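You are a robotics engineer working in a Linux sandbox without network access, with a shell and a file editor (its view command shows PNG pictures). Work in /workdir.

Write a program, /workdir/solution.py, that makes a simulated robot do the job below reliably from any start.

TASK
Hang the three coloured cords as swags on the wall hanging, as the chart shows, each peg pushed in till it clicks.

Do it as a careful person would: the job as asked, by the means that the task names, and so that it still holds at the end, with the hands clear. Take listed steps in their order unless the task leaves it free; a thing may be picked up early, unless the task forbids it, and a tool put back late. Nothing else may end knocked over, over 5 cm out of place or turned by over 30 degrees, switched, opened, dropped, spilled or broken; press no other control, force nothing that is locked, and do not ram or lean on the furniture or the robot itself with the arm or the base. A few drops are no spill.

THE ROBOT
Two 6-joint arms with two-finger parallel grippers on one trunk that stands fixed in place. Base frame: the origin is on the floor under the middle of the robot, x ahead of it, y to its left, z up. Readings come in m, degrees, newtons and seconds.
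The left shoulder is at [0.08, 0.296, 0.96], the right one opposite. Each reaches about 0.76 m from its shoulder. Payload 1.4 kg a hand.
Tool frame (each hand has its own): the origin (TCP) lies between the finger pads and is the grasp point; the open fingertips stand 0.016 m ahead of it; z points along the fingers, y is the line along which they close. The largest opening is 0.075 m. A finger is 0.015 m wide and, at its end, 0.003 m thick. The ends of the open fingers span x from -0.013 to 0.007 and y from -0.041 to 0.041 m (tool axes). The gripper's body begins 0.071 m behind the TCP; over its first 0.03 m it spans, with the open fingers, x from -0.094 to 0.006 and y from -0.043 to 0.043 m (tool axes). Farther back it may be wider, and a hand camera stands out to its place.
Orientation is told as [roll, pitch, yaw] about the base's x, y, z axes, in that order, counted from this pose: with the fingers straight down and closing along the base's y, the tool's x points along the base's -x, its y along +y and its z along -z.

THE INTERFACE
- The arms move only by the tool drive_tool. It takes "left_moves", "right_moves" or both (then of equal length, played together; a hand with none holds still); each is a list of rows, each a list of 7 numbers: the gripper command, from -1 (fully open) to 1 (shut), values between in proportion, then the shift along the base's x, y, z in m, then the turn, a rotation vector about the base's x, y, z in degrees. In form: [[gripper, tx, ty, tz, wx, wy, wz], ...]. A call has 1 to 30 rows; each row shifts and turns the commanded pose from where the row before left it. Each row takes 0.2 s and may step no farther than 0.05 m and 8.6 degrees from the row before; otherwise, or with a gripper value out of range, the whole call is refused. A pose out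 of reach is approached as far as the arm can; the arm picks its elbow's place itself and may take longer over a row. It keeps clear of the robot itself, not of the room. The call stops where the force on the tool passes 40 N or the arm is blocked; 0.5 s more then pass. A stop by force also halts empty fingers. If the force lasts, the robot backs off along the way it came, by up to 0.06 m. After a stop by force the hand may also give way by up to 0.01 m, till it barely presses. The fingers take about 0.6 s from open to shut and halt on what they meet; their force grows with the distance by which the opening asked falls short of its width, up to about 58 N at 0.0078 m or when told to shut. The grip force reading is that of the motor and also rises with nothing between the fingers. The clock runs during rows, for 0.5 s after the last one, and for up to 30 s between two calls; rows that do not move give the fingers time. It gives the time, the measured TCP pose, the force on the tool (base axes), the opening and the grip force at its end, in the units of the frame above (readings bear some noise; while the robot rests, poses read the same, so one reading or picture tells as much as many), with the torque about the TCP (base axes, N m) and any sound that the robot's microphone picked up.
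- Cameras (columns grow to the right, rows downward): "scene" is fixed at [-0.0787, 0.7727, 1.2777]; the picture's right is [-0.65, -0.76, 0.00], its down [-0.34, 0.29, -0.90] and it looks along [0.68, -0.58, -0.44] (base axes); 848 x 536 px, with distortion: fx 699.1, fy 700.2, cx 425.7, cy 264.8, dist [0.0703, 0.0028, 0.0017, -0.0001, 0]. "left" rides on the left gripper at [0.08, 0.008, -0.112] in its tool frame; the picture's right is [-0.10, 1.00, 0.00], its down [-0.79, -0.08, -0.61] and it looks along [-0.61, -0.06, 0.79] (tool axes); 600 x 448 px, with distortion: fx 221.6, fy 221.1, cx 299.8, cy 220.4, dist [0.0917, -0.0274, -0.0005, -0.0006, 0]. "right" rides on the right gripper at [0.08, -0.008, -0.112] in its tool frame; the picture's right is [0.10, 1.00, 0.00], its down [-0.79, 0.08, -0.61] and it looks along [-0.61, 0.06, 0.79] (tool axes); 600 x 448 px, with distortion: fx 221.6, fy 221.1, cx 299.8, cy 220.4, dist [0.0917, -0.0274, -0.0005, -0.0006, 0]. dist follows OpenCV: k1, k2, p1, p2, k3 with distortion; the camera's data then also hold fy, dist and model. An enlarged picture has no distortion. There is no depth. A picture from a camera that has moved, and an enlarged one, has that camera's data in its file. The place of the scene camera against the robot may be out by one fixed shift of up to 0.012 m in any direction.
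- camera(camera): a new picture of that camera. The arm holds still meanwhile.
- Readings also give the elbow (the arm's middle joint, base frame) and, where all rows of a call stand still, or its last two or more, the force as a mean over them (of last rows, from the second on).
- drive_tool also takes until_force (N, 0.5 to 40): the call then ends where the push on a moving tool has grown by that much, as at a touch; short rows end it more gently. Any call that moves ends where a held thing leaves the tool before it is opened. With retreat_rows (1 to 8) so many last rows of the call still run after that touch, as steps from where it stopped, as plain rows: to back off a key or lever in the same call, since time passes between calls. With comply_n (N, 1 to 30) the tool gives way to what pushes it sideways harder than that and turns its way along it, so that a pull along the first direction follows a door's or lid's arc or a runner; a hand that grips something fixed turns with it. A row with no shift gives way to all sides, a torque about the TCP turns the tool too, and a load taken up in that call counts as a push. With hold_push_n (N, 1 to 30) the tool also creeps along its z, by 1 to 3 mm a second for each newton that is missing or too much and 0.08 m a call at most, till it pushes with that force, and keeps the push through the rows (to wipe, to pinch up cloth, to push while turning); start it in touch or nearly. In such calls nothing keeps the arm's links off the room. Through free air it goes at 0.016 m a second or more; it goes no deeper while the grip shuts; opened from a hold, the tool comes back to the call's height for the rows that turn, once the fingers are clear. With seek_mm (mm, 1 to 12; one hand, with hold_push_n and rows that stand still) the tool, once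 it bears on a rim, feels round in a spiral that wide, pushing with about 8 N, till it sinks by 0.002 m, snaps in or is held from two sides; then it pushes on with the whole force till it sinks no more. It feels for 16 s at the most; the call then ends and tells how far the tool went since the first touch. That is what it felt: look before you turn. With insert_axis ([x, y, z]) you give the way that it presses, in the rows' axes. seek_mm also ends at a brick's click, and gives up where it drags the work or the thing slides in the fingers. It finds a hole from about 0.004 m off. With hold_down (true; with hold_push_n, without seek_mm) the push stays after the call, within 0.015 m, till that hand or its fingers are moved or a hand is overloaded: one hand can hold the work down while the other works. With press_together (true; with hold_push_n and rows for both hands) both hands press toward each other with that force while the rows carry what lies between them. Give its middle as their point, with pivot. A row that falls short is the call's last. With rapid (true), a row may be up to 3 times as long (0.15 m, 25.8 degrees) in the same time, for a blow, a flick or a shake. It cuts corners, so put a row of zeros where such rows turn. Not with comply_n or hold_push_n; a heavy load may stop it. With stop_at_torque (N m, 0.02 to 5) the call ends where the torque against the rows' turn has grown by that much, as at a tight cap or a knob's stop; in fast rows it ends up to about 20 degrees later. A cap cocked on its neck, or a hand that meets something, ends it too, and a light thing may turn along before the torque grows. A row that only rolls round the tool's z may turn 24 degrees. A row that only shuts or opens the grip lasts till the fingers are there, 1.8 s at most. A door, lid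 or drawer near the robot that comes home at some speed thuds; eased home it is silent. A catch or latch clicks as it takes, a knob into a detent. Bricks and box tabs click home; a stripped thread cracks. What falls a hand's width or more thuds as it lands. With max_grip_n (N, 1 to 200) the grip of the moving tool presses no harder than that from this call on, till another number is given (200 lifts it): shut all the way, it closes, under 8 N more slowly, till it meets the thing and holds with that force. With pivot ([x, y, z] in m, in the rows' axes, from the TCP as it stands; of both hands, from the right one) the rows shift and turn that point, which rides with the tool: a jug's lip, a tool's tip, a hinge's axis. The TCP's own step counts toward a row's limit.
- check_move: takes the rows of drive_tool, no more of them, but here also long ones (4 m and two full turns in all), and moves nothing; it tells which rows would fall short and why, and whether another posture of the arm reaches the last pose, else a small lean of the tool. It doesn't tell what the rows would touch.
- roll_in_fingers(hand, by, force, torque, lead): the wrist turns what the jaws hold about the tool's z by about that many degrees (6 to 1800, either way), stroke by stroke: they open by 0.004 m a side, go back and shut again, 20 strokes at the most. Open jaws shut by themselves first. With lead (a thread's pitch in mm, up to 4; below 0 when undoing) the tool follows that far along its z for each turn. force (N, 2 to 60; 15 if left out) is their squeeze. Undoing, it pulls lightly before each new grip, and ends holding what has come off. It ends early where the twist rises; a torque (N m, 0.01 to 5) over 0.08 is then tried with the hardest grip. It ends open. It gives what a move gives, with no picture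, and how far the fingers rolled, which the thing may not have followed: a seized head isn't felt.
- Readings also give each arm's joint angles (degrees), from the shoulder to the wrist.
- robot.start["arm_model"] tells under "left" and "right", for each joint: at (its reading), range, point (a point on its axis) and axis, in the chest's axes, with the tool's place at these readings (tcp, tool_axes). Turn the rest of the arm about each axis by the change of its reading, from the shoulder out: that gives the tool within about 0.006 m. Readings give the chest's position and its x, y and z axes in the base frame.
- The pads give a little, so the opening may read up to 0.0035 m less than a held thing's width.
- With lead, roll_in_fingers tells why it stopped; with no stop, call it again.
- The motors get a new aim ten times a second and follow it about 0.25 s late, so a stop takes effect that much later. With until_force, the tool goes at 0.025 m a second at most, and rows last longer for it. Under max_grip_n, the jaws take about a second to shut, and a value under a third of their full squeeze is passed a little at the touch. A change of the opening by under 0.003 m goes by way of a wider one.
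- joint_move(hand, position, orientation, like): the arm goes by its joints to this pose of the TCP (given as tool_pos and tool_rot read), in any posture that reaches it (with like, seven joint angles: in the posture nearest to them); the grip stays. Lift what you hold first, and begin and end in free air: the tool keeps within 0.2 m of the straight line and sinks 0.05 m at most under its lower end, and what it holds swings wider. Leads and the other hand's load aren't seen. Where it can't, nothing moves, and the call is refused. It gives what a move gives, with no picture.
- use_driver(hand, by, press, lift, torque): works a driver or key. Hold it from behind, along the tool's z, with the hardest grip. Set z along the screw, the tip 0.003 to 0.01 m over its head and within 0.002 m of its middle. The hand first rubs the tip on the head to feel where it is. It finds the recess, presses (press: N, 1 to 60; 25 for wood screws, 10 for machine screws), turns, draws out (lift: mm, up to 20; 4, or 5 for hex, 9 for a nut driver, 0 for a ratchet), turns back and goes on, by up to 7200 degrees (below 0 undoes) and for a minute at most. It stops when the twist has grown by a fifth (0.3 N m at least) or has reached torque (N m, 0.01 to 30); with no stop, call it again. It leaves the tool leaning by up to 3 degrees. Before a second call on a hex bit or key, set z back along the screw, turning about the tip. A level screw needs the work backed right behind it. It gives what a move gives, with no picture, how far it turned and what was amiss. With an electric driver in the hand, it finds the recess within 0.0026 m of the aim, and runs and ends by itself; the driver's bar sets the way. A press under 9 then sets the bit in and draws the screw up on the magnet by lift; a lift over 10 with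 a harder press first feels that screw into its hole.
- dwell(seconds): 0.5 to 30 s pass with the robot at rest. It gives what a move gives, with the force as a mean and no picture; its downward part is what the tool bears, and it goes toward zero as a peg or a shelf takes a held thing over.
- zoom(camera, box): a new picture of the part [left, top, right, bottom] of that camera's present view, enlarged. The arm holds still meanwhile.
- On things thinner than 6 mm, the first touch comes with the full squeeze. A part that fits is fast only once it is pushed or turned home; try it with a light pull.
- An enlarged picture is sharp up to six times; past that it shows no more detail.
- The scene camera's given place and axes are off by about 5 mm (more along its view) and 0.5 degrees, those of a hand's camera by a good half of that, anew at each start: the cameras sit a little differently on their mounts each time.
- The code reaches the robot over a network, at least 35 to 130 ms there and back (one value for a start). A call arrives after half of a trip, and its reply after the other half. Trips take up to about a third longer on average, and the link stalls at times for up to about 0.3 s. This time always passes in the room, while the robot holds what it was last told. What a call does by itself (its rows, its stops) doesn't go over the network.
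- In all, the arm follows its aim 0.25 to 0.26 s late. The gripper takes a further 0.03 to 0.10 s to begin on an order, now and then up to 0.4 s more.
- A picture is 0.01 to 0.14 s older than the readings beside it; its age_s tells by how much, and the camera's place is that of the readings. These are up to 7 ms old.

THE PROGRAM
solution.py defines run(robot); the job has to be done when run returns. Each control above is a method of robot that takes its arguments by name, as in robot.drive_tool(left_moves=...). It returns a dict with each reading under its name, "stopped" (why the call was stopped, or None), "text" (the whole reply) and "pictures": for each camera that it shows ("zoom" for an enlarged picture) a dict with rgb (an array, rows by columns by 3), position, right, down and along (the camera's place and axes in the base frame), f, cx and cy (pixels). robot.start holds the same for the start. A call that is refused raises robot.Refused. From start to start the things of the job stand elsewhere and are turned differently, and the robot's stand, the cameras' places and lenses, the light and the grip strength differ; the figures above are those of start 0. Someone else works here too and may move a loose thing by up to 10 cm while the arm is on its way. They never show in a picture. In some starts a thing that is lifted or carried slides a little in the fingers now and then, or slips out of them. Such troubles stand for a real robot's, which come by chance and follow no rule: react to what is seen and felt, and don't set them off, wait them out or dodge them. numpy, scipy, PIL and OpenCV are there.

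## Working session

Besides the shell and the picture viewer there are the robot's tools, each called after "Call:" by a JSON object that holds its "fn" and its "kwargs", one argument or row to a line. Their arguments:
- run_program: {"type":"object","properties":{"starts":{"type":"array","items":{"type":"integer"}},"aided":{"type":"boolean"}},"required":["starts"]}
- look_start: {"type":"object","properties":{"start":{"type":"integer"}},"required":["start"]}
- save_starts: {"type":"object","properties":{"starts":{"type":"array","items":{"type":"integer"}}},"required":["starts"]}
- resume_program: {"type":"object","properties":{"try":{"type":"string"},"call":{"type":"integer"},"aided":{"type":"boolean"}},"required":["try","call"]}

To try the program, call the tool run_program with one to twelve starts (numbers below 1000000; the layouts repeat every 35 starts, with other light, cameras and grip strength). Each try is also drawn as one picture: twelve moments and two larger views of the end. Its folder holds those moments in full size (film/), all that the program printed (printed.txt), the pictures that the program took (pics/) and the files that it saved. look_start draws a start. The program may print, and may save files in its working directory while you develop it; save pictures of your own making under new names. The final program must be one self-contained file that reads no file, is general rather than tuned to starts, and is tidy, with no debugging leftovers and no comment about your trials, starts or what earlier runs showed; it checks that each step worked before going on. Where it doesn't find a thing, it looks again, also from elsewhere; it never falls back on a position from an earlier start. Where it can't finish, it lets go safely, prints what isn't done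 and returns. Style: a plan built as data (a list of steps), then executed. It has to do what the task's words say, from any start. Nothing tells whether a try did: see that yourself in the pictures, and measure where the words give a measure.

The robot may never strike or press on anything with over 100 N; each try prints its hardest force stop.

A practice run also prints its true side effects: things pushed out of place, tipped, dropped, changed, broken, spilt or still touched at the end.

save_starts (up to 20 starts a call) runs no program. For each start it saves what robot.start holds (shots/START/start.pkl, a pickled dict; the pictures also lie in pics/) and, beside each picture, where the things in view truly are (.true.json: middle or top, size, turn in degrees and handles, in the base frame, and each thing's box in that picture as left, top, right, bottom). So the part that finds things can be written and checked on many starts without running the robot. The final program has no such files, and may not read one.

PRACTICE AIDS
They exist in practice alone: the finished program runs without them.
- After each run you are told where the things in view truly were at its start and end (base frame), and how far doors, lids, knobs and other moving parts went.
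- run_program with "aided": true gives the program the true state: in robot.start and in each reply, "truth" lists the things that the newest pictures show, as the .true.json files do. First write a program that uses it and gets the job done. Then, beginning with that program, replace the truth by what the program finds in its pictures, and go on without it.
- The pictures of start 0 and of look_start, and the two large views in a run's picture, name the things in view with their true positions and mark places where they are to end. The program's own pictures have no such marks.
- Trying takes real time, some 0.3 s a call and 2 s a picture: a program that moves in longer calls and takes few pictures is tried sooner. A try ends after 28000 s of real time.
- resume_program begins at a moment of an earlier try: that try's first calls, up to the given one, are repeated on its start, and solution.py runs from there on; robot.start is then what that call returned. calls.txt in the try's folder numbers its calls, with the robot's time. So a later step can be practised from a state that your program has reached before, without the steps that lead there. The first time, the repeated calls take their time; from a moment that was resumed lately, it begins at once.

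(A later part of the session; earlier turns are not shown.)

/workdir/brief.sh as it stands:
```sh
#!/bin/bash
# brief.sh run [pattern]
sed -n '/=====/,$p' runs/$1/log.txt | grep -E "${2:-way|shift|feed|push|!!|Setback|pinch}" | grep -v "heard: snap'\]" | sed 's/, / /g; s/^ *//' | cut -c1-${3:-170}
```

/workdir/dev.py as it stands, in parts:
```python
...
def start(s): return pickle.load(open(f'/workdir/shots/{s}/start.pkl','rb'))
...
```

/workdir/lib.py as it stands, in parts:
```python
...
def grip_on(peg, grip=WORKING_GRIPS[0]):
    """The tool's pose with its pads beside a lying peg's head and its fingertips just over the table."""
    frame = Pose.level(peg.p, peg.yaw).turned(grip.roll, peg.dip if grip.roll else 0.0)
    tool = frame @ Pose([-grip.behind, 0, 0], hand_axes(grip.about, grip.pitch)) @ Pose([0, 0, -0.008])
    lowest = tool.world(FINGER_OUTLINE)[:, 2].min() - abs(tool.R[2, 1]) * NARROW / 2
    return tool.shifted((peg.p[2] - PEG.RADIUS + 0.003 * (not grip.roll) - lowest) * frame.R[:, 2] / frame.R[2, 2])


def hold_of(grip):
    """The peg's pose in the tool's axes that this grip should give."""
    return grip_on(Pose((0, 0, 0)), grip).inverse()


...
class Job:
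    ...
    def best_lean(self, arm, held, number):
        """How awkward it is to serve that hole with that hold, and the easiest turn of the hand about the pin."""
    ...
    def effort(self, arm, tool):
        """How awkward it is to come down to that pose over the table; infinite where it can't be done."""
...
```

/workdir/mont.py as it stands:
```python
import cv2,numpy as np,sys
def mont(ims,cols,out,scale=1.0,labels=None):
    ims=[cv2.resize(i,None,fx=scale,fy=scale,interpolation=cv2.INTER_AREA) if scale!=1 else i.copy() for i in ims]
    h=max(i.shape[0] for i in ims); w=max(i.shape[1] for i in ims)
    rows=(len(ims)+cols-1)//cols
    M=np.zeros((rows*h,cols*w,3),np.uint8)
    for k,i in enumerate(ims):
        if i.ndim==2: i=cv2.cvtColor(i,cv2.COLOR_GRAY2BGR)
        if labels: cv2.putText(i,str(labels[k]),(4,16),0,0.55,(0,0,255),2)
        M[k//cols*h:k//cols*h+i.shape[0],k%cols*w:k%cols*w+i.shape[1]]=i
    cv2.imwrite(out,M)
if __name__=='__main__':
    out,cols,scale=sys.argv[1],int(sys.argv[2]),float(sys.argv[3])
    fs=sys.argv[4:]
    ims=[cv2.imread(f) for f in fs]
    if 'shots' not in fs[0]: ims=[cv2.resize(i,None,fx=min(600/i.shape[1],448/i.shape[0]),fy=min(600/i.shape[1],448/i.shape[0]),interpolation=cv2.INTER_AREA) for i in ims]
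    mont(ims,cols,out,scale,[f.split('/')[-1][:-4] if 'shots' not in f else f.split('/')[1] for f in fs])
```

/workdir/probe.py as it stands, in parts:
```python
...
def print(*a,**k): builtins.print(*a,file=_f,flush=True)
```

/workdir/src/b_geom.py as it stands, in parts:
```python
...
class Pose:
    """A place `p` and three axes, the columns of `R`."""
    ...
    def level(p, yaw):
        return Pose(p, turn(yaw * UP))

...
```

Call:
{"fn": "run_program", "kwargs": {
  "starts": [409,445,481,519,555,591,627,663],
  "aided": true
}}

```text
start 409: the program ran to its end; ended at 373 s after 265 calls; force stops 0; side effects: none; picture: runs/026_start409/film.png
truly, at the start (base frame, m): orange swag cord middle [0.453, 0.476, 0.725]; orange cord peg middle [0.499, 0.544, 0.73], turned -65.0 degrees; orange cord peg middle [0.535, 0.468, 0.73], turned -65.0 degrees; green swag cord middle [0.591, -0.177, 0.725]; green cord peg middle [0.656, -0.226, 0.73], turned -96.0 degrees; yellow swag cord middle [0.406, -0.141, 0.724]; yellow cord peg middle [0.506, -0.092, 0.73], turned -101.0 degrees; yellow cord peg middle [0.479, -0.225, 0.73], turned -101.0 degrees; brown kit mailer left front ear middle [0.423, -0.516, 0.721], turned to -0.0 degrees (shut 90.0, open 0.0); brown kit mailer left inner wall middle [0.505, -0.443, 0.721], turned to 0.0 degrees (shut 90.0, open 0.0); brown kit mailer left wall top middle [0.505, -0.475, 0.721], turned to 0.0 degrees (shut 90.0, open 0.0); brown kit mailer left outer wall middle [0.505, -0.507, 0.721], turned to -0.0 degrees (shut 90.0, open 0.0); brown kit mailer front wall middle [0.422, -0.63, 0.721], turned to 0.0 degrees (shut 90.0, open 0.0); bead tin middle [0.585, -0.36, 0.73], turned -90.0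 degrees; brown kit mailer middle [0.505, -0.63, 0.721], turned -90.0 degrees; brown kit mailer left back ear middle [0.587, -0.516, 0.721], turned to 0.0 degrees (shut 90.0, open 0.0)
truly, at the end (base frame, m): orange swag cord middle [0.444, 0.249, 0.812]; orange cord peg middle [0.507, 0.314, 0.825], turned -90.0 degrees; orange cord peg middle [0.507, 0.182, 0.825], turned -90.0 degrees; green swag cord middle [0.444, 0.071, 0.811]; green cord peg middle [0.507, 0.138, 0.825], turned -90.0 degrees; green cord peg middle [0.507, 0.006, 0.825], turned -90.0 degrees; yellow swag cord middle [0.435, 0.162, 0.811]; yellow cord peg middle [0.507, 0.27, 0.825], turned -90.0 degrees; yellow cord peg middle [0.507, 0.05, 0.825], turned -91.0 degrees; brown kit mailer left front ear middle [0.423, -0.516, 0.721], turned to -0.0 degrees (shut 90.0, open 0.0); brown kit mailer front wall middle [0.422, -0.63, 0.721], turned to 0.0 degrees (shut 90.0, open 0.0); brown kit mailer left wall top middle [0.505, -0.475, 0.721], turned to 0.0 degrees (shut 90.0, open 0.0); brown kit mailer left outer wall middle [0.505, -0.507, 0.721], turned to -0.0 degrees (shut 90.0, open 0.0); brown kit mailer left inner wall middle [0.505, -0.443, 0.721], turned to 0.0 degrees (shut 90.0, open 0.0); brown kit mailer middle [0.505, -0.63, 0.721], turned -90.0 degrees; brown kit mailer right front ear middle [0.423, -0.744, 0.721], turned to -0.0 degrees (shut 90.0, open 0.0)
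truly, parts that move: brown kit mailer left front ear turns from 90 (shut) to 0 (open) degrees: -0 at the start, -0 to -0 on the way, -0 at the end; brown kit mailer left inner wall turns from 90 (shut) to 0 (open) degrees: 0 at the start, 0 to 0 on the way, 0 at the end; brown kit mailer left wall top turns from 90 (shut) to 0 (open) degrees: 0 at the start, 0 to 0 on the way, 0 at the end; brown kit mailer left outer wall turns from 90 (shut) to 0 (open) degrees: -0 at the start, -0 to -0 on the way, -0 at the end; brown kit mailer front wall turns from 90 (shut) to 0 (open) degrees: 0 at the start, 0 to 0 on the way, 0 at the end; brown kit mailer left back ear turns from 90 (shut) to 0 (open) degrees: 0 at the start, 0 to 0 on the way, 0 at the end; brown kit mailer right front ear turns from 90 (shut) to 0 (open) degrees: -0 at the start, -0 to -0 on the way, -0 at the end; brown kit mailer left lid wing turns from 90 (shut) to 0 (open) degrees: 0 at the start, 0 to 0 on the way, 0 at the end
All three swags hang, and every peg has clicked.

start 445: the program ran to its end; ended at 369 s after 256 calls; force stops 0; side effects: none; picture: runs/026_start445/film.png
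truly, at the start (base frame, m): orange swag cord middle [0.425, 0.272, 0.725]; orange cord peg middle [0.483, 0.33, 0.73], turned -76.0 degrees; orange cord peg middle [0.504, 0.249, 0.73], turned -76.0 degrees; green swag cord middle [0.496, -0.389, 0.725]; green cord peg middle [0.554, -0.331, 0.73], turned -76.0 degrees; green cord peg middle [0.574, -0.413, 0.73], turned -76.0 degrees; yellow swag cord middle [0.272, -0.325, 0.714]; yellow cord peg middle [0.341, -0.239, 0.73], turned -77.0 degrees; yellow cord peg middle [0.371, -0.372, 0.73], turned -77.0 degrees; brown kit mailer left front ear middle [0.373, -0.716, 0.721], turned to -0.0 degrees (shut 90.0, open 0.0); brown kit mailer left inner wall middle [0.455, -0.643, 0.721], turned to 0.0 degrees (shut 90.0, open 0.0); brown kit mailer left wall top middle [0.455, -0.675, 0.721], turned to 0.0 degrees (shut 90.0, open 0.0); bead tin middle [0.535, -0.56, 0.73], turned -90.0 degrees; brown kit mailer left outer wall middle [0.455, -0.707, 0.721], turned to -0.0 degrees (shut 90.0, open 0.0)
truly, at the end (base frame, m): orange swag cord middle [0.395, 0.05, 0.811]; orange cord peg middle [0.457, 0.114, 0.825], turned -90.0 degrees; orange cord peg middle [0.457, -0.018, 0.825], turned -90.0 degrees; green swag cord middle [0.395, -0.13, 0.811]; green cord peg middle [0.457, -0.062, 0.825], turned -90.0 degrees; green cord peg middle [0.457, -0.194, 0.825], turned -90.0 degrees; yellow swag cord middle [0.385, -0.042, 0.81]; yellow cord peg middle [0.457, 0.07, 0.825], turned -90.0 degrees; yellow cord peg middle [0.457, -0.15, 0.825], turned -90.0 degrees; brown kit mailer left inner wall middle [0.455, -0.643, 0.721], turned to 0.0 degrees (shut 90.0, open 0.0); bead tin middle [0.535, -0.56, 0.73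], turned -90.0 degrees; brown kit mailer left wall top middle [0.455, -0.675, 0.721], turned to 0.0 degrees (shut 90.0, open 0.0); brown kit mailer left front ear middle [0.373, -0.716, 0.721], turned to -0.0 degrees (shut 90.0, open 0.0); brown kit mailer left outer wall middle [0.455, -0.707, 0.721], turned to -0.0 degrees (shut 90.0, open 0.0)
truly, parts that move: brown kit mailer left front ear turns from 90 (shut) to 0 (open) degrees: -0 at the start, -0 to -0 on the way, -0 at the end; brown kit mailer left inner wall turns from 90 (shut) to 0 (open) degrees: 0 at the start, 0 to 0 on the way, 0 at the end; brown kit mailer left wall top turns from 90 (shut) to 0 (open) degrees: 0 at the start, 0 to 0 on the way, 0 at the end; brown kit mailer left outer wall turns from 90 (shut) to 0 (open) degrees: -0 at the start, -0 to -0 on the way, -0 at the end; brown kit mailer left back ear turns from 90 (shut) to 0 (open) degrees: 0 at the start, 0 to 0 on the way, 0 at the end; brown kit mailer back wall turns from 90 (shut) to 0 (open) degrees: -0 at the start, -0 to -0 on the way, -0 at the end
All three swags hang, and every peg has clicked.

start 481: the program ran to its end; ended at 407 s after 277 calls; force stops 0; side effects: none; picture: runs/026_start481/film.png
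truly, at the start (base frame, m): orange swag cord middle [0.558, 0.478, 0.725]; orange cord peg middle [0.624, 0.526, 0.73], turned -85.0 degrees; orange cord peg middle [0.632, 0.442, 0.73], turned -85.0 degrees; green swag cord middle [0.581, -0.192, 0.725]; green cord peg middle [0.663, -0.185, 0.73], turned -54.0 degrees; yellow swag cord middle [0.386, -0.126, 0.724]; yellow cord peg middle [0.498, -0.125, 0.73], turned -127.0 degrees; yellow cord peg middle [0.416, -0.234, 0.73], turned -127.0 degrees; brown kit mailer left front ear middle [0.373, -0.516, 0.721], turned to -0.0 degrees (shut 90.0, open 0.0); brown kit mailer left inner wall middle [0.455, -0.443, 0.721], turned to 0.0 degrees (shut 90.0, open 0.0); brown kit mailer left wall top middle [0.455, -0.475, 0.721], turned to 0.0 degrees (shut 90.0, open 0.0); brown kit mailer left outer wall middle [0.455, -0.507, 0.721], turned to -0.0 degrees (shut 90.0, open 0.0); brown kit mailer front wall middle [0.372, -0.63, 0.721], turned to 0.0 degrees (shut 90.0, open 0.0); bead tin middle [0.535, -0.36, 0.73], turned -90.0 degrees; brown kit mailer middle [0.455, -0.63, 0.721], turned -90.0 degrees; brown kit mailer left back ear middle [0.537, -0.516, 0.721], turned to 0.0 degrees (shut 90.0, open 0.0)
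truly, at the end (base frame, m): orange swag cord middle [0.394, 0.25, 0.812]; orange cord peg middle [0.457, 0.314, 0.825], turned -90.0 degrees; orange cord peg middle [0.457, 0.182, 0.825], turned -90.0 degrees; green swag cord middle [0.394, 0.071, 0.811]; green cord peg middle [0.457, 0.138, 0.825], turned -90.0 degrees; green cord peg middle [0.457, 0.006, 0.825], turned -90.0 degrees; yellow swag cord middle [0.385, 0.158, 0.811]; yellow cord peg middle [0.457, 0.27, 0.825], turned -89.0 degrees; yellow cord peg middle [0.457, 0.05, 0.825], turned -90.0 degrees; brown kit mailer left front ear middle [0.373, -0.516, 0.721], turned to -0.0 degrees (shut 90.0, open 0.0); brown kit mailer front wall middle [0.372, -0.63, 0.721], turned to 0.0 degrees (shut 90.0, open 0.0); brown kit mailer left wall top middle [0.455, -0.475, 0.721], turned to 0.0 degrees (shut 90.0, open 0.0); brown kit mailer left outer wall middle [0.455, -0.507, 0.721], turned to -0.0 degrees (shut 90.0, open 0.0); brown kit mailer left inner wall middle [0.455, -0.443, 0.721], turned to 0.0 degrees (shut 90.0, open 0.0); brown kit mailer middle [0.455, -0.63, 0.721], turned -90.0 degrees; brown kit mailer left back ear middle [0.537, -0.516, 0.721], turned to 0.0 degrees (shut 90.0, open 0.0)
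truly, parts that move: brown kit mailer left front ear turns from 90 (shut) to 0 (open) degrees: -0 at the start, -0 to -0 on the way, -0 at the end; brown kit mailer left inner wall turns from 90 (shut) to 0 (open) degrees: 0 at the start, 0 to 0 on the way, 0 at the end; brown kit mailer left wall top turns from 90 (shut) to 0 (open) degrees: 0 at the start, 0 to 0 on the way, 0 at the end; brown kit mailer left outer wall turns from 90 (shut) to 0 (open) degrees: -0 at the start, -0 to -0 on the way, -0 at the end; brown kit mailer front wall turns from 90 (shut) to 0 (open) degrees: 0 at the start, 0 to 0 on the way, 0 at the end; brown kit mailer left back ear turns from 90 (shut) to 0 (open) degrees: 0 at the start, 0 to 0 on the way, 0 at the end; brown kit mailer right front ear turns from 90 (shut) to 0 (open) degrees: -0 at the start, -0 to -0 on the way, -0 at the end; brown kit mailer left lid wing turns from 90 (shut) to 0 (open) degrees: 0 at the start, 0 to 0 on the way, 0 at the end
All three swags hang, and every peg has clicked.

start 519: the program ran to its end; ended at 443 s after 298 calls; force stops 0; side effects: none; picture: runs/026_start519/film.png
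truly, at the start (base frame, m): orange swag cord middle [0.54, 0.387, 0.725]; orange cord peg middle [0.616, 0.417, 0.73], turned -99.0 degrees; orange cord peg middle [0.603, 0.334, 0.73], turned -99.0 degrees; green swag cord middle [0.616, -0.177, 0.725]; green cord peg middle [0.697, -0.165, 0.73], turned -113.0 degrees; green cord peg middle [0.664, -0.243, 0.73], turned -113.0 degrees; yellow swag cord middle [0.326, -0.22, 0.724]; yellow cord peg middle [0.374, -0.12, 0.73], turned -63.0 degrees; yellow cord peg middle [0.436, -0.241, 0.73], turned -63.0 degrees; brown kit mailer left front ear middle [0.373, -0.566, 0.721], turned to -0.0 degrees (shut 90.0, open 0.0); brown kit mailer left inner wall middle [0.455, -0.493, 0.721], turned to 0.0 degrees (shut 90.0, open 0.0); brown kit mailer left wall top middle [0.455, -0.525, 0.721], turned to 0.0 degrees (shut 90.0, open 0.0); brown kit mailer left outer wall middle [0.455, -0.557, 0.721], turned to -0.0 degrees (shut 90.0, open 0.0); bead tin middle [0.535, -0.41, 0.73], turned -90.0 degrees; brown kit mailer front wall middle [0.372, -0.68, 0.721], turned to 0.0 degrees (shut 90.0, open 0.0); brown kit mailer left back ear middle [0.537, -0.566, 0.721], turned to 0.0 degrees (shut 90.0, open 0.0)
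truly, at the end (base frame, m): orange swag cord middle [0.394, 0.2, 0.812]; orange cord peg middle [0.457, 0.264, 0.825], turned -90.0 degrees; orange cord peg middle [0.457, 0.132, 0.825], turned -90.0 degrees; green swag cord middle [0.394, 0.02, 0.811]; green cord peg middle [0.457, 0.088, 0.825], turned -90.0 degrees; green cord peg middle [0.457, -0.044, 0.825], turned -90.0 degrees; yellow swag cord middle [0.385, 0.109, 0.811]; yellow cord peg middle [0.457, 0.22, 0.825], turned -89.0 degrees; yellow cord peg middle [0.457, 0.0, 0.825], turned -90.0 degrees; brown kit mailer left front ear middle [0.373, -0.566, 0.721], turned to -0.0 degrees (shut 90.0, open 0.0); brown kit mailer left inner wall middle [0.455, -0.493, 0.721], turned to 0.0 degrees (shut 90.0, open 0.0); brown kit mailer left wall top middle [0.455, -0.525, 0.721], turned to 0.0 degrees (shut 90.0, open 0.0); brown kit mailer left outer wall middle [0.455, -0.557, 0.721], turned to -0.0 degrees (shut 90.0, open 0.0); brown kit mailer front wall middle [0.372, -0.68, 0.721], turned to 0.0 degrees (shut 90.0, open 0.0); bead tin middle [0.535, -0.41, 0.73], turned -90.0 degrees; brown kit mailer left back ear middle [0.537, -0.566, 0.721], turned to 0.0 degrees (shut 90.0, open 0.0)
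truly, parts that move: brown kit mailer left front ear turns from 90 (shut) to 0 (open) degrees: -0 at the start, -0 to -0 on the way, -0 at the end; brown kit mailer left inner wall turns from 90 (shut) to 0 (open) degrees: 0 at the start, 0 to 0 on the way, 0 at the end; brown kit mailer left wall top turns from 90 (shut) to 0 (open) degrees: 0 at the start, 0 to 0 on the way, 0 at the end; brown kit mailer left outer wall turns from 90 (shut) to 0 (open) degrees: -0 at the start, -0 to -0 on the way, -0 at the end; brown kit mailer front wall turns from 90 (shut) to 0 (open) degrees: 0 at the start, 0 to 0 on the way, 0 at the end; brown kit mailer left back ear turns from 90 (shut) to 0 (open) degrees: 0 at the start, 0 to 0 on the way, 0 at the end; brown kit mailer left lid wing turns from 90 (shut) to 0 (open) degrees: 0 at the start, 0 to 0 on the way, 0 at the end
All three swags hang, and every peg has clicked.

start 555: the program ran to its end; ended at 379 s after 257 calls; force stops 0; side effects: none; picture: runs/026_start555/film.png
truly, at the start (base frame, m): orange swag cord middle [0.378, 0.298, 0.725]; orange cord peg middle [0.458, 0.315, 0.73], turned -109.0 degrees; orange cord peg middle [0.431, 0.235, 0.73], turned -109.0 degrees; green swag cord middle [0.614, -0.298, 0.725]; green cord peg middle [0.653, -0.227, 0.73], turned -59.0 degrees; green cord peg middle [0.696, -0.299, 0.73], turned -59.0 degrees; yellow swag cord middle [0.284, -0.349, 0.718]; yellow cord peg middle [0.345, -0.256, 0.73], turned -71.0 degrees; yellow cord peg middle [0.388, -0.385, 0.73], turned -71.0 degrees
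truly, at the end (base frame, m): orange swag cord middle [0.395, 0.05, 0.811]; orange cord peg middle [0.457, 0.114, 0.825], turned -90.0 degrees; orange cord peg middle [0.457, -0.018, 0.825], turned -90.0 degrees; green swag cord middle [0.395, -0.13, 0.811]; green cord peg middle [0.457, -0.062, 0.825], turned -90.0 degrees; green cord peg middle [0.457, -0.194, 0.825], turned -90.0 degrees; yellow swag cord middle [0.385, -0.042, 0.811]; yellow cord peg middle [0.457, 0.07, 0.825], turned -90.0 degrees; yellow cord peg middle [0.457, -0.15, 0.825], turned -90.0 degrees; brown kit mailer left inner wall middle [0.455, -0.643, 0.721], turned to 0.0 degrees (shut 90.0, open 0.0); brown kit mailer left front ear middle [0.373, -0.716, 0.721], turned to -0.0 degrees (shut 90.0, open 0.0); bead tin middle [0.535, -0.56, 0.73], turned -90.0 degrees; brown kit mailer left wall top middle [0.455, -0.675, 0.721], turned to 0.0 degrees (shut 90.0, open 0.0); brown kit mailer left outer wall middle [0.455, -0.707, 0.721], turned to -0.0 degrees (shut 90.0, open 0.0)
truly, parts that move: brown kit mailer left inner wall turns from 90 (shut) to 0 (open) degrees: 0 at the start, 0 to 0 on the way, 0 at the end; brown kit mailer left front ear turns from 90 (shut) to 0 (open) degrees: -0 at the start, -0 to -0 on the way, -0 at the end; brown kit mailer left wall top turns from 90 (shut) to 0 (open) degrees: 0 at the start, 0 to 0 on the way, 0 at the end; brown kit mailer left outer wall turns from 90 (shut) to 0 (open) degrees: -0 at the start, -0 to -0 on the way, -0 at the end; brown kit mailer left lid wing turns from 90 (shut) to 0 (open) degrees: 0 at the start, 0 to 0 on the way, 0 at the end; brown kit mailer left back ear turns from 90 (shut) to 0 (open) degrees: 0 at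 the start, 0 to 0 on the way, 0 at the end
All three swags hang, and every peg has clicked.

start 591: the program ran to its end; ended at 420 s after 285 calls; force stops 0; side effects: none; picture: runs/026_start591/film.png
truly, at the start (base frame, m): orange swag cord middle [0.405, 0.405, 0.725]; orange cord peg middle [0.477, 0.444, 0.73], turned -92.0 degrees; orange cord peg middle [0.474, 0.36, 0.73], turned -92.0 degrees; green swag cord middle [0.574, -0.07, 0.725]; green cord peg middle [0.652, -0.045, 0.73], turned -104.0 degrees; green cord peg middle [0.632, -0.127, 0.73], turned -104.0 degrees; yellow swag cord middle [0.409, -0.123, 0.724]; yellow cord peg middle [0.442, -0.017, 0.73], turned -55.0 degrees; yellow cord peg middle [0.52, -0.128, 0.73], turned -55.0 degrees; brown kit mailer left front ear middle [0.423, -0.466, 0.721], turned to -0.0 degrees (shut 90.0, open 0.0); brown kit mailer left inner wall middle [0.505, -0.393, 0.721], turned to 0.0 degrees (shut 90.0, open 0.0); brown kit mailer left wall top middle [0.505, -0.425, 0.721], turned to 0.0 degrees (shut 90.0, open 0.0); brown kit mailer left outer wall middle [0.505, -0.457, 0.721], turned to -0.0 degrees (shut 90.0, open 0.0); brown kit mailer front wall middle [0.422, -0.58, 0.721], turned to 0.0 degrees (shut 90.0, open 0.0); brown kit mailer middle [0.505, -0.58, 0.721], turned -90.0 degrees; bead tin middle [0.585, -0.31, 0.73], turned -90.0 degrees
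truly, at the end (base frame, m): orange swag cord middle [0.445, 0.296, 0.811]; orange cord peg middle [0.507, 0.364, 0.825], turned -90.0 degrees; orange cord peg middle [0.507, 0.232, 0.825], turned -90.0 degrees; green swag cord middle [0.445, 0.12, 0.811]; green cord peg middle [0.507, 0.188, 0.825], turned -91.0 degrees; green cord peg middle [0.507, 0.056, 0.825], turned -90.0 degrees; yellow swag cord middle [0.435, 0.212, 0.811]; yellow cord peg middle [0.507, 0.32, 0.825], turned -90.0 degrees; yellow cord peg middle [0.507, 0.1, 0.825], turned -89.0 degrees; brown kit mailer left front ear middle [0.423, -0.466, 0.721], turned to -0.0 degrees (shut 90.0, open 0.0); brown kit mailer front wall middle [0.422, -0.58, 0.721], turned to 0.0 degrees (shut 90.0, open 0.0); brown kit mailer left outer wall middle [0.505, -0.457, 0.721], turned to -0.0 degrees (shut 90.0, open 0.0); brown kit mailer left wall top middle [0.505, -0.425, 0.721], turned to 0.0 degrees (shut 90.0, open 0.0); brown kit mailer left inner wall middle [0.505, -0.393, 0.721], turned to 0.0 degrees (shut 90.0, open 0.0); brown kit mailer middle [0.505, -0.58, 0.721], turned -90.0 degrees; brown kit mailer right front ear middle [0.423, -0.694, 0.721], turned to -0.0 degrees (shut 90.0, open 0.0)
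truly, parts that move: brown kit mailer left front ear turns from 90 (shut) to 0 (open) degrees: -0 at the start, -0 to -0 on the way, -0 at the end; brown kit mailer left inner wall turns from 90 (shut) to 0 (open) degrees: 0 at the start, 0 to 0 on the way, 0 at the end; brown kit mailer left wall top turns from 90 (shut) to 0 (open) degrees: 0 at the start, 0 to 0 on the way, 0 at the end; brown kit mailer left outer wall turns from 90 (shut) to 0 (open) degrees: -0 at the start, -0 to -0 on the way, -0 at the end; brown kit mailer front wall turns from 90 (shut) to 0 (open) degrees: 0 at the start, 0 to 0 on the way, 0 at the end; brown kit mailer right front ear turns from 90 (shut) to 0 (open) degrees: -0 at the start, -0 to -0 on the way, -0 at the end; brown kit mailer left back ear turns from 90 (shut) to 0 (open) degrees: 0 at the start, 0 to 0 on the way, 0 at the end
All three swags hang, and every peg has clicked.

start 627: the program ran to its end; ended at 371 s after 249 calls; force stops 0; side effects: none; picture: runs/026_start627/film.png
truly, at the start (base frame, m): orange swag cord middle [0.336, 0.423, 0.725]; orange cord peg middle [0.417, 0.433, 0.73], turned -114.0 degrees; orange cord peg middle [0.383, 0.356, 0.73], turned -114.0 degrees; green swag cord middle [0.525, -0.234, 0.725]; green cord peg middle [0.587, -0.287, 0.73], turned -99.0 degrees; yellow swag cord middle [0.334, -0.252, 0.724]; yellow cord peg middle [0.374, -0.148, 0.73], turned -59.0 degrees; yellow cord peg middle [0.444, -0.265, 0.73], turned -59.0 degrees; brown kit mailer left front ear middle [0.373, -0.616, 0.721], turned to -0.0 degrees (shut 90.0, open 0.0); brown kit mailer left inner wall middle [0.455, -0.543, 0.721], turned to 0.0 degrees (shut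 90.0, open 0.0); brown kit mailer left wall top middle [0.455, -0.575, 0.721], turned to 0.0 degrees (shut 90.0, open 0.0); brown kit mailer left outer wall middle [0.455, -0.607, 0.721], turned to -0.0 degrees (shut 90.0, open 0.0); bead tin middle [0.535, -0.46, 0.73], turned -90.0 degrees; brown kit mailer front wall middle [0.372, -0.73, 0.721], turned to 0.0 degrees (shut 90.0, open 0.0); brown kit mailer left back ear middle [0.537, -0.616, 0.721], turned to 0.0 degrees (shut 90.0, open 0.0); brown kit mailer middle [0.455, -0.73, 0.721], turned -90.0 degrees
truly, at the end (base frame, m): orange swag cord middle [0.394, 0.15, 0.812]; orange cord peg middle [0.457, 0.214, 0.825], turned -90.0 degrees; orange cord peg middle [0.457, 0.082, 0.825], turned -90.0 degrees; green swag cord middle [0.394, -0.03, 0.811]; green cord peg middle [0.457, 0.038, 0.825], turned -90.0 degrees; green cord peg middle [0.457, -0.094, 0.825], turned -90.0 degrees; yellow swag cord middle [0.385, 0.058, 0.811]; yellow cord peg middle [0.457, 0.17, 0.825], turned -89.0 degrees; yellow cord peg middle [0.457, -0.05, 0.825], turned -90.0 degrees; brown kit mailer left front ear middle [0.373, -0.616, 0.721], turned to -0.0 degrees (shut 90.0, open 0.0); brown kit mailer left inner wall middle [0.455, -0.543, 0.721], turned to 0.0 degrees (shut 90.0, open 0.0); brown kit mailer left wall top middle [0.455, -0.575, 0.721], turned to 0.0 degrees (shut 90.0, open 0.0); brown kit mailer left outer wall middle [0.455, -0.607, 0.721], turned to -0.0 degrees (shut 90.0, open 0.0); bead tin middle [0.535, -0.46, 0.73], turned -90.0 degrees; brown kit mailer front wall middle [0.372, -0.73, 0.721], turned to 0.0 degrees (shut 90.0, open 0.0); brown kit mailer left back ear middle [0.537, -0.616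, 0.721], turned to 0.0 degrees (shut 90.0, open 0.0)
truly, parts that move: brown kit mailer left front ear turns from 90 (shut) to 0 (open) degrees: -0 at the start, -0 to -0 on the way, -0 at the end; brown kit mailer left inner wall turns from 90 (shut) to 0 (open) degrees: 0 at the start, 0 to 0 on the way, 0 at the end; brown kit mailer left wall top turns from 90 (shut) to 0 (open) degrees: 0 at the start, 0 to 0 on the way, 0 at the end; brown kit mailer left outer wall turns from 90 (shut) to 0 (open) degrees: -0 at the start, -0 to -0 on the way, -0 at the end; brown kit mailer front wall turns from 90 (shut) to 0 (open) degrees: 0 at the start, 0 to 0 on the way, 0 at the end; brown kit mailer left back ear turns from 90 (shut) to 0 (open) degrees: 0 at the start, 0 to 0 on the way, 0 at the end; brown kit mailer left lid wing turns from 90 (shut) to 0 (open) degrees: 0 at the start, 0 to 0 on the way, 0 at the end
All three swags hang, and every peg has clicked.

start 663: the program ran to its end; ended at 382 s after 263 calls; force stops 0; side effects: none; picture: runs/026_start663/film.png
truly, at the start (base frame, m): orange swag cord middle [0.51, 0.218, 0.725]; orange cord peg middle [0.57, 0.273, 0.73], turned -77.0 degrees; green swag cord middle [0.665, -0.327, 0.725]; green cord peg middle [0.721, -0.268, 0.73], turned -74.0 degrees; green cord peg middle [0.744, -0.348, 0.73], turned -74.0 degrees; yellow swag cord middle [0.483, -0.291, 0.73]; yellow cord peg middle [0.57, -0.342, 0.73], turned -88.0 degrees
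truly, at the end (base frame, m): orange swag cord middle [0.394, 0.05, 0.814]; orange cord peg middle [0.457, 0.114, 0.825], turned -90.0 degrees; orange cord peg middle [0.457, -0.018, 0.825], turned -90.0 degrees; green swag cord middle [0.394, -0.127, 0.811]; green cord peg middle [0.457, -0.062, 0.825], turned -90.0 degrees; green cord peg middle [0.457, -0.194, 0.825], turned -90.0 degrees; yellow swag cord middle [0.388, -0.044, 0.818]; yellow cord peg middle [0.457, 0.07, 0.825], turned -90.0 degrees; yellow cord peg middle [0.457, -0.15, 0.825], turned -90.0 degrees; brown kit mailer left inner wall middle [0.455, -0.643, 0.721], turned to 0.0 degrees (shut 90.0, open 0.0); bead tin middle [0.535, -0.56, 0.73], turned -90.0 degrees; brown kit mailer left front ear middle [0.373, -0.716, 0.721], turned to -0.0 degrees (shut 90.0, open 0.0); brown kit mailer left wall top middle [0.455, -0.675, 0.721], turned to 0.0 degrees (shut 90.0, open 0.0); brown kit mailer left outer wall middle [0.455, -0.707, 0.721], turned to -0.0 degrees (shut 90.0, open 0.0)
truly, parts that move: brown kit mailer left inner wall turns from 90 (shut) to 0 (open) degrees: 0 at the start, 0 to 0 on the way, 0 at the end; brown kit mailer left front ear turns from 90 (shut) to 0 (open) degrees: -0 at the start, -0 to -0 on the way, -0 at the end; brown kit mailer left wall top turns from 90 (shut) to 0 (open) degrees: 0 at the start, 0 to 0 on the way, 0 at the end; brown kit mailer left outer wall turns from 90 (shut) to 0 (open) degrees: -0 at the start, -0 to -0 on the way, -0 at the end; brown kit mailer left back ear turns from 90 (shut) to 0 (open) degrees: 0 at the start, 0 to 0 on the way, 0 at the end; brown kit mailer left lid wing turns from 90 (shut) to 0 (open) degrees: 0 at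 the start, 0 to 0 on the way, 0 at the end
All three swags hang, and every peg has clicked.
```

```bash
cd /workdir; cp lib.py backup_026.py; for r in runs/026*; do ./brief.sh ${r#runs/} 'shift|!!|short' 140 | grep -v "All three"; done; ls runs/017_start10/film | tr '\n' ' '; python3 mont.py v/m.png 2 0.9 shots/10/pics/*scene.png runs/017_start10/film/00*.png; python3 - <<'EOF'
import json,glob
seen=set()
for f in glob.glob('/workdir/shots/10/pics/*.true.json'):
    d=json.load(open(f)); d=d if isinstance(d,list) else d.get('things',d)
    for t in d:
        k=(t['name'],tuple(t['centre']))
        if k not in seen and 'mailer' not in t['name']: seen.add(k); print(t['name'],t['centre'],t.get('yaw'),t.get('size'))
EOF
./brief.sh 017_start10 'way|shift|!!' 150 | head; cat t7.py
```

```text
230 337s shift right 2 [-130.1 -35.1 -91.5] 24 [-120.0 10.0 -94.5] 28 [0.0 0.0 0.0] 38 20
!! 285 drive_tool ['stopped in row 9 (right hand): the arm was blocked; the commanded pose is now the measured one']
00_0s.png 01_0s.png 02_0s.png 03_5s.png 04_5s.png 05_5s.png 06_5s.png 07_5s.png 08_5s.png 09_9s.png 10_9s.png 11_9s.png orange swag cord [0.124, 0.624, 0.725] None None
orange cord peg [0.094, 0.7, 0.73] -9.0 [0.021, 0.021, 0.048]
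orange cord peg [0.177, 0.687, 0.73] -9.0 [0.021, 0.021, 0.048]
green swag cord [0.595, 0.215, 0.725] None None
green cord peg [0.569, 0.291, 0.73] -12.0 [0.021, 0.021, 0.048]
green cord peg [0.651, 0.273, 0.73] -12.0 [0.021, 0.021, 0.048]
yellow swag cord [0.512, 0.109, 0.724] None None
yellow cord peg [0.472, 0.213, 0.73] -17.0 [0.021, 0.021, 0.048]
yellow cord peg [0.602, 0.173, 0.73] -17.0 [0.021, 0.021, 0.048]
from dev import *; from lib import *; import time,sys
class R: pass
def truth(s):
    T={}
    for f in glob.glob(f'shots/{s}/**/*.true.json',recursive=True):
        j=json.load(open(f)); j=j if isinstance(j,list) else j.get('things',j)
        for t in j: T[(t['name'],str(t.get('centre')))]=t
    return list(T.values())
for s in range(35):
    T=truth(s); r=R(); r.start=start(s); j=Job(r); b=j.bench
    for a in b.arms.values(): a.calibrated=True
    tin=[t for t in T if t['name']=='bead tin']; m=[t for t in T if t['name']=='brown kit mailer']
    if not(tin or m): print(s,'?'); continue
    t=(tin or m)[0]; b.stand=Pose.level([*t['centre'][:2],.825],(t['yaw']+90)*DEG)@Pose([-.07,.52,0] if tin else [.01,.79,0])
    out=f'{s} {b.stand.p[0]:.2f} {b.stand.p[1]:.2f}'
    for c in CHART:
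        P=[Pose.level(t['centre'],(t['yaw']+90)*DEG) for t in T if t['name']==c.colour+' cord peg']
        if len(P)==2:
            S=[]
            for p,q in (P,P[::-1]):
                w=p.local(q.p)[1]; sg=np.sign(w); rad=abs(w)/2; st=(c.length-np.pi*rad)/2-0.005; tr=[]
                for d in np.arange(.015,.16,.005):
                    an=max(0,d-st)/rad; tr.append(Pose.level([-.024-min(d,st)-rad*np.sin(an),sg*rad*(1-np.cos(an)),0],-sg*an))
                S.append(Sighting(p,tr))
            t0=time.time(); ends=[(x,j.hole_for(c,x)) for x in S]; e,arm,n,peg,g=j.choose(c,ends); pitch=g.pitch
            if np.isfinite(e): out+=f' | {arm.side[0]}{n} {e:.1f} p{pitch/DEG:.0f}'
            else:
                try:
                    arm,n,peg,pl,spot,(pitch,_,ab)=j.plan_shift(c,ends); f=lambda p:(*np.rint(b.stand.local(p.p)[:2]*100).astype(int).tolist(),round((p.yaw-b.stand.yaw)/DEG))
                    out+=f' | SHIFT {arm.side[0]}{n} {f(peg)}->{f(pl)} spot{length(spot.p)*1e3:.0f} p{pitch/DEG:.0f} a{ab:.0f} {time.time()-t0:.0f}s'
                except Setback as x: out+=' | FAIL'
        else: out+=' | ?'
        for n in c.holes: b.seated[n]=c.colour
    print(out,*[f'{j.tail_efforts.get(n,-1):.1f}' for n in (2,7)],flush=True)
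```

View /workdir/v/m.png

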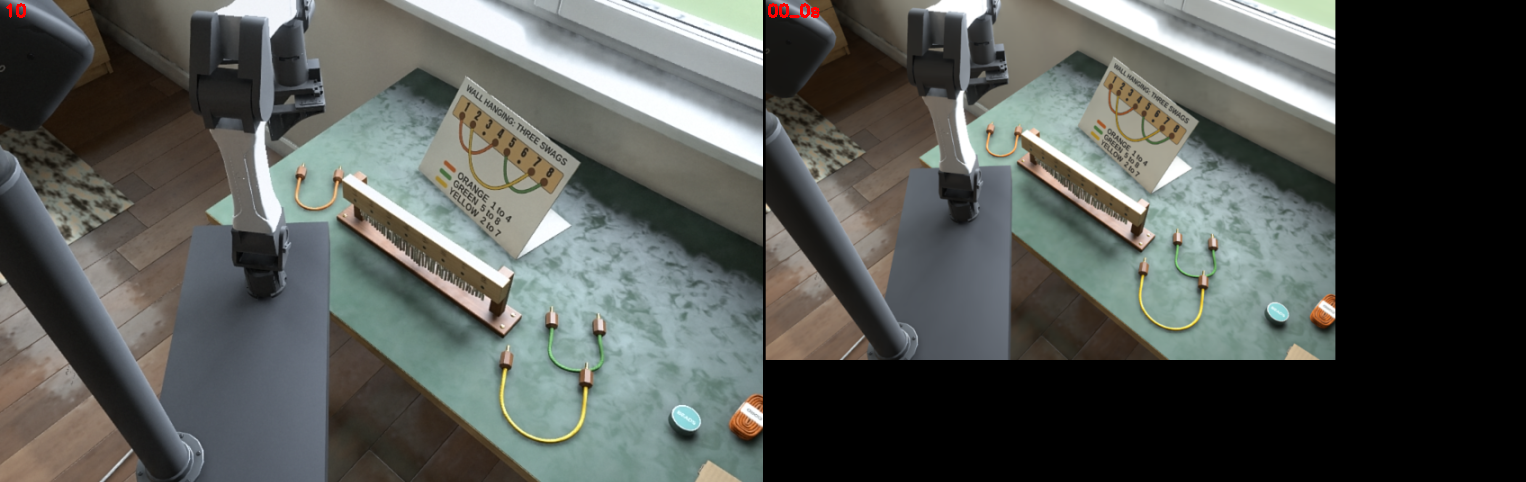

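```bash
cd /workdir && cat > t9.py <<'EOF'
from dev import *; from lib import *; import sys
class R: pass
r=R(); r.start=start(10); j=Job(r); b=j.bench; a=b.arms['left']; a.calibrated=True
b.stand=Pose.level([.317,.395,.825],45*DEG)
if __name__=='__main__':
  for arm in b.arms.values():
    for g in WORKING_GRIPS: print(arm.side,round(g.pitch/DEG),[round(j.best_lean(arm,hold_of(g),n)[0],1) for n in (1,2,4,5,7,8)])
  g=WORKING_GRIPS[-1]
  for y in np.arange(.28,-.07,-.03):
    row=f'{y:5.2f} '
    for x in (-.11,-.09,-.07,-.055):
        ok=[w for w in range(-100,101,10) if np.isfinite(j.effort(a,grip_on(b.stand@Pose.level([x,y,TABLE+PEG.RADIUS],w*DEG),g)))]
        row+=f'| {x}: '+(f'{ok[0]}..{ok[-1]}({len(ok)})' if ok else '').ljust(14)
    print(row)
EOF
python3 t9.py | sed 's/np.float64//g'
```

```text
left 40 [inf, inf, inf, (0.2), (0.1), (0.1)]
left 44 [inf, inf, inf, inf, (0.1), (0.1)]
left 47 [inf, inf, inf, inf, (0.1), (0.1)]
left 43 [inf, inf, inf, inf, (0.1), (0.1)]
left 31 [inf, inf, inf, (0.1), (0.1), (0.1)]
left 22 [inf, inf, (0.1), (0.0), (0.0), (0.1)]
right 40 [inf, inf, inf, inf, inf, inf]
right 44 [inf, inf, inf, inf, (0.8), (0.8)]
right 47 [inf, inf, inf, inf, (0.3), (0.3)]
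right 43 [inf, inf, inf, inf, (0.8), (0.8)]
right 31 [inf, inf, inf, inf, inf, inf]
right 22 [inf, inf, inf, inf, inf, inf]
 0.28 | -0.11: -50..-20(4)   | -0.09: -50..100(6)   | -0.07: -60..100(7)   | -0.055: -60..100(9)   
 0.25 | -0.11: -50..-30(3)   | -0.09: -60..100(6)   | -0.07: -60..100(7)   | -0.055: -60..100(8)   
 0.22 | -0.11: -50..-50(1)   | -0.09: -60..100(5)   | -0.07: -70..100(7)   | -0.055: -70..90(8)    
 0.19 | -0.11:               | -0.09:               | -0.07: -70..-40(4)   | -0.055: -40..90(4)    
 0.16 | -0.11:               | -0.09:               | -0.07:               | -0.055:               
 0.13 | -0.11:               | -0.09:               | -0.07:               | -0.055:               
 0.10 | -0.11:               | -0.09:               | -0.07:               | -0.055:               
 0.07 | -0.11:               | -0.09:               | -0.07:               | -0.055: 40..40(1)     
 0.04 | -0.11:               | -0.09:               | -0.07: 30..70(5)     | -0.055: -90..40(3)    
 0.01 | -0.11: 40..60(3)     | -0.09: -100..60(5)   | -0.07: -100..70(8)   | -0.055: -90..40(4)    
-0.02 | -0.11: 30..50(3)     | -0.09: -100..60(6)   | -0.07: -100..60(6)   | -0.055: -90..40(5)    
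-0.05 | -0.11: 20..50(4)     | -0.09: -100..50(6)   | -0.07: -100..60(9)   | -0.055: -90..40(6)    
```

Call:
{"fn": "run_program", "kwargs": {
  "starts": [80],
  "aided": true
}}

```text
start 80: the program ran to its end; ended at 480 s after 308 calls; force stops 0; side effects: none; picture: runs/027_start80/film.png
truly, at the start (base frame, m): orange swag cord middle [0.124, 0.624, 0.725]; orange cord peg middle [0.094, 0.7, 0.73], turned -9.0 degrees; orange cord peg middle [0.177, 0.687, 0.73], turned -9.0 degrees; green swag cord middle [0.595, 0.215, 0.725]; green cord peg middle [0.651, 0.273, 0.73], turned -12.0 degrees; yellow swag cord middle [0.512, 0.108, 0.724]; yellow cord peg middle [0.472, 0.213, 0.73], turned -17.0 degrees; yellow cord peg middle [0.602, 0.173, 0.73], turned -17.0 degrees
truly, at the end (base frame, m): orange swag cord middle [0.124, 0.624, 0.725]; orange cord peg middle [0.094, 0.7, 0.73], turned -9.0 degrees; orange cord peg middle [0.177, 0.687, 0.73], turned -9.0 degrees; green swag cord middle [0.333, 0.297, 0.811]; green cord peg middle [0.332, 0.385, 0.825], turned -45.0 degrees; green cord peg middle [0.425, 0.292, 0.825], turned -45.0 degrees; yellow swag cord middle [0.3, 0.246, 0.767]; yellow cord peg middle [0.261, 0.327, 0.73], turned -19.0 degrees; yellow cord peg middle [0.394, 0.323, 0.825], turned -46.0 degrees; swag chart middle [0.508, 0.611, 0.822], turned -57.0 degrees
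truly, parts that move: brown kit mailer left inner wall turns from 90 (shut) to 0 (open) degrees: 0 at the start, 0 to 0 on the way, 0 at the end; brown kit mailer left wall top turns from 90 (shut) to 0 (open) degrees: 0 at the start, 0 to 0 on the way, 0 at the end; brown kit mailer left outer wall turns from 90 (shut) to 0 (open) degrees: -0 at the start, -0 to -0 on the way, -0 at the end; brown kit mailer left back ear turns from 90 (shut) to 0 (open) degrees: 0 at the start, 0 to 0 on the way, 0 at the end; brown kit mailer left lid wing turns from 90 (shut) to 0 (open) degrees: 0 at the start, 0 to 0 on the way, 0 at the end; brown kit mailer left front ear turns from 90 (shut) to 0 (open) degrees: -0 at the start, -0 to -0 on the way, -0 at the end
calibrate the right arm: the right arm fell short of [0.19 0.29 0.98]
calibrate the right arm: the right arm fell short of [0.19 0.29 0.98]
hang the first end of the orange cord: the orange cord lies where no hand gets at it
hang the first end of the orange cord: the orange cord lies where no hand gets at it
hang the first end of the orange cord: the orange cord lies where no hand gets at it
hang the first end of the orange cord: the orange cord lies where no hand gets at it
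hang the first end of the orange cord: the orange cord lies where no hand gets at it
hang the first end of the orange cord: the orange cord lies where no hand gets at it
hang the second end of the orange cord: the orange cord lies where no hand gets at it
hang the second end of the orange cord: the orange cord lies where no hand gets at it
hang the second end of the orange cord: the orange cord lies where no hand gets at it
hang the second end of the orange cord: the orange cord lies where no hand gets at it
hang the second end of the orange cord: the orange cord lies where no hand gets at it
hang the second end of the orange cord: the orange cord lies where no hand gets at it
hang the second end of the green cord: no green peg lies so that it can be taken
hang the second end of the yellow cord: the yellow cord lies where no hand gets at it
hang the second end of the yellow cord: the yellow cord lies where no hand gets at it
hang the second end of the yellow cord: the yellow cord lies where no hand gets at it
hang the second end of the yellow cord: the yellow cord lies where no hand gets at it
hang the second end of the yellow cord: the yellow cord lies where no hand gets at it
hang the second end of the yellow cord: the yellow cord lies where no hand gets at it
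check the swags: the orange cord lies where no hand gets at it
check the swags: the orange cord lies where no hand gets at it
Not done: calibrate the right arm; hang the first end of the orange cord; hang the second end of the orange co
```

```bash
cd /workdir && grep "calibrated\|fingers" runs/027_start80/log.txt | cut -c1-170; ./brief.sh 027_start80 '=====|way|shift|!!|short' 140 | uniq -f 3 | head -24; for r in runs/026*; do grep -B6 "blocked" $r/log.txt | cut -c1-100 | sed "s/^/${r#runs/} /"; done | tail -4
```

```text
17 fingers [0.2, 0.2, -5.8] 0.72
calibrated left True [-0.0, -0.2, 0.1, 0.4, -0.3, 6.5] ([316.6, 398.6, 826.2], [45.8, 0.0]) t 21.9 46
===== hang the first end of the orange cord 22
27 39s way inf left 4 [105.2 303.9 -88.4] 82 40
!! PRINT 27 hang the first end of the orange cord: the orange cord lies where no hand gets at it
31 46s way inf left 4 [106.4 301.5 -88.3] 81 40
!! PRINT 31 hang the first end of the orange cord: the orange cord lies where no hand gets at it
35 53s way inf left 4 [106.8 301.5 -89.0] 81 40
!! PRINT 35 hang the first end of the orange cord: the orange cord lies where no hand gets at it
39 58s way inf left 4 [106.8 301.7 -88.7] 81 40
!! PRINT 39 hang the first end of the orange cord: the orange cord lies where no hand gets at it
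43 64s way inf left 4 [106.6 301.6 -88.6] 81 40
!! PRINT 43 hang the first end of the orange cord: the orange cord lies where no hand gets at it
47 68s way inf left 4 [106.9 301.8 -88.8] 81 40
!! PRINT 47 hang the first end of the orange cord: the orange cord lies where no hand gets at it
===== hang the second end of the orange cord 47
51 73s way inf left 4 [106.9 301.8 -88.8] 81 40
!! PRINT 51 hang the second end of the orange cord: the orange cord lies where no hand gets at it
55 78s way inf left 4 [106.8 301.8 -88.8] 81 40
!! PRINT 55 hang the second end of the orange cord: the orange cord lies where no hand gets at it
59 83s way inf left 4 [106.0 302.2 -88.6] 82 40
!! PRINT 59 hang the second end of the orange cord: the orange cord lies where no hand gets at it
63 88s way inf left 4 [106.0 302.5 -88.8] 82 40
!! PRINT 63 hang the second end of the orange cord: the orange cord lies where no hand gets at it
67 93s way inf left 4 [105.9 302.6 -88.3] 82 40
!! PRINT 67 hang the second end of the orange cord: the orange cord lies where no hand gets at it
026_start519    269 402s hole [0.0, 0.2, 0.5]
026_start519    279 414s feed [-14.7, -4.2, -2.4] [-10.3, 2.3, 4.8] [-6.4, -1.6, 0.9] [-3.2, 1.8, 1.3] [-1.6, 0.5
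026_start519    !! 284 drive_tool ['heard: snap']
026_start519    !! 285 drive_tool ['stopped in row 9 (right hand): the arm was blocked; the commanded pose is now
```

```bash
cd /workdir && ls && wc -l src/*.py && cat build.py final.py sub.py stub_full.py
```

```text
__pycache__
an.py
an2.py
backup_014.py
backup_026.py
brief.sh
build.py
cords.py
dev.py
final.py
kin.py
last.sh
lib.py
lint.py
mont.py
pics
probe.py
qstat.py
res.sh
runs
safe_021.py
shots
slides.py
solution.py
spy.py
src
start0
stub_full.py
stub_resume.py
sub.py
t1.py
t2.py
t3.py
t4.py
t5.py
t6.py
t7.py
t8.py
t9.py
tails.py
v
   18 src/a_head.py
   94 src/b_geom.py
  117 src/c_view.py
  175 src/d_peg.py
  146 src/e_stand.py
   26 src/f_fingers.py
  245 src/g_arm.py
  246 src/h_bench.py
  489 src/i_job.py
 1556 total
import glob,sys
s='\n\n'.join(open(f).read() for f in sorted(glob.glob('/workdir/src/*.py')))
open('/workdir/lib.py','w').write(s)
import os; os.system('python3 /workdir/lint.py')
import re,os
s=open('/workdir/lib.py').read()
s=s.replace('def note(*_):\n    pass\n\n\n','')
out=[l for l in s.split('\n') if not re.match(r'\s*(note\(|trace\b)',l) and not l.endswith('# dev')]
open('/workdir/solution.py','w').write('\n'.join(out))
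os.system('python3 /workdir/lint.py solution')
print(len(out),'lines; longer than 120:',sum(len(l)>120 for l in out))
def sub(f,a,b):
    f='/workdir/src/'+f+'.py' if '/' not in f and not f.endswith('.py') else f
    s=open(f).read(); assert s.count(a)==1,(f,a,s.count(a)); open(f,'w').write(s.replace(a,b))
def cut(f,a,b,new):
    f='/workdir/src/'+f+'.py'; s=open(f).read(); i=s.index(a); j=s.index(b,i) if b else len(s); open(f,'w').write(s[:i]+new+s[j:])
import sys; sys.path.insert(0,'/workdir')
import lib, traceback
from spy import *
def run(robot):
    robot=Spy(robot); hook(lib,robot)
    try: lib.run(robot)
    except Exception: log('!! CRASH',traceback.format_exc()); print('CRASH')
```

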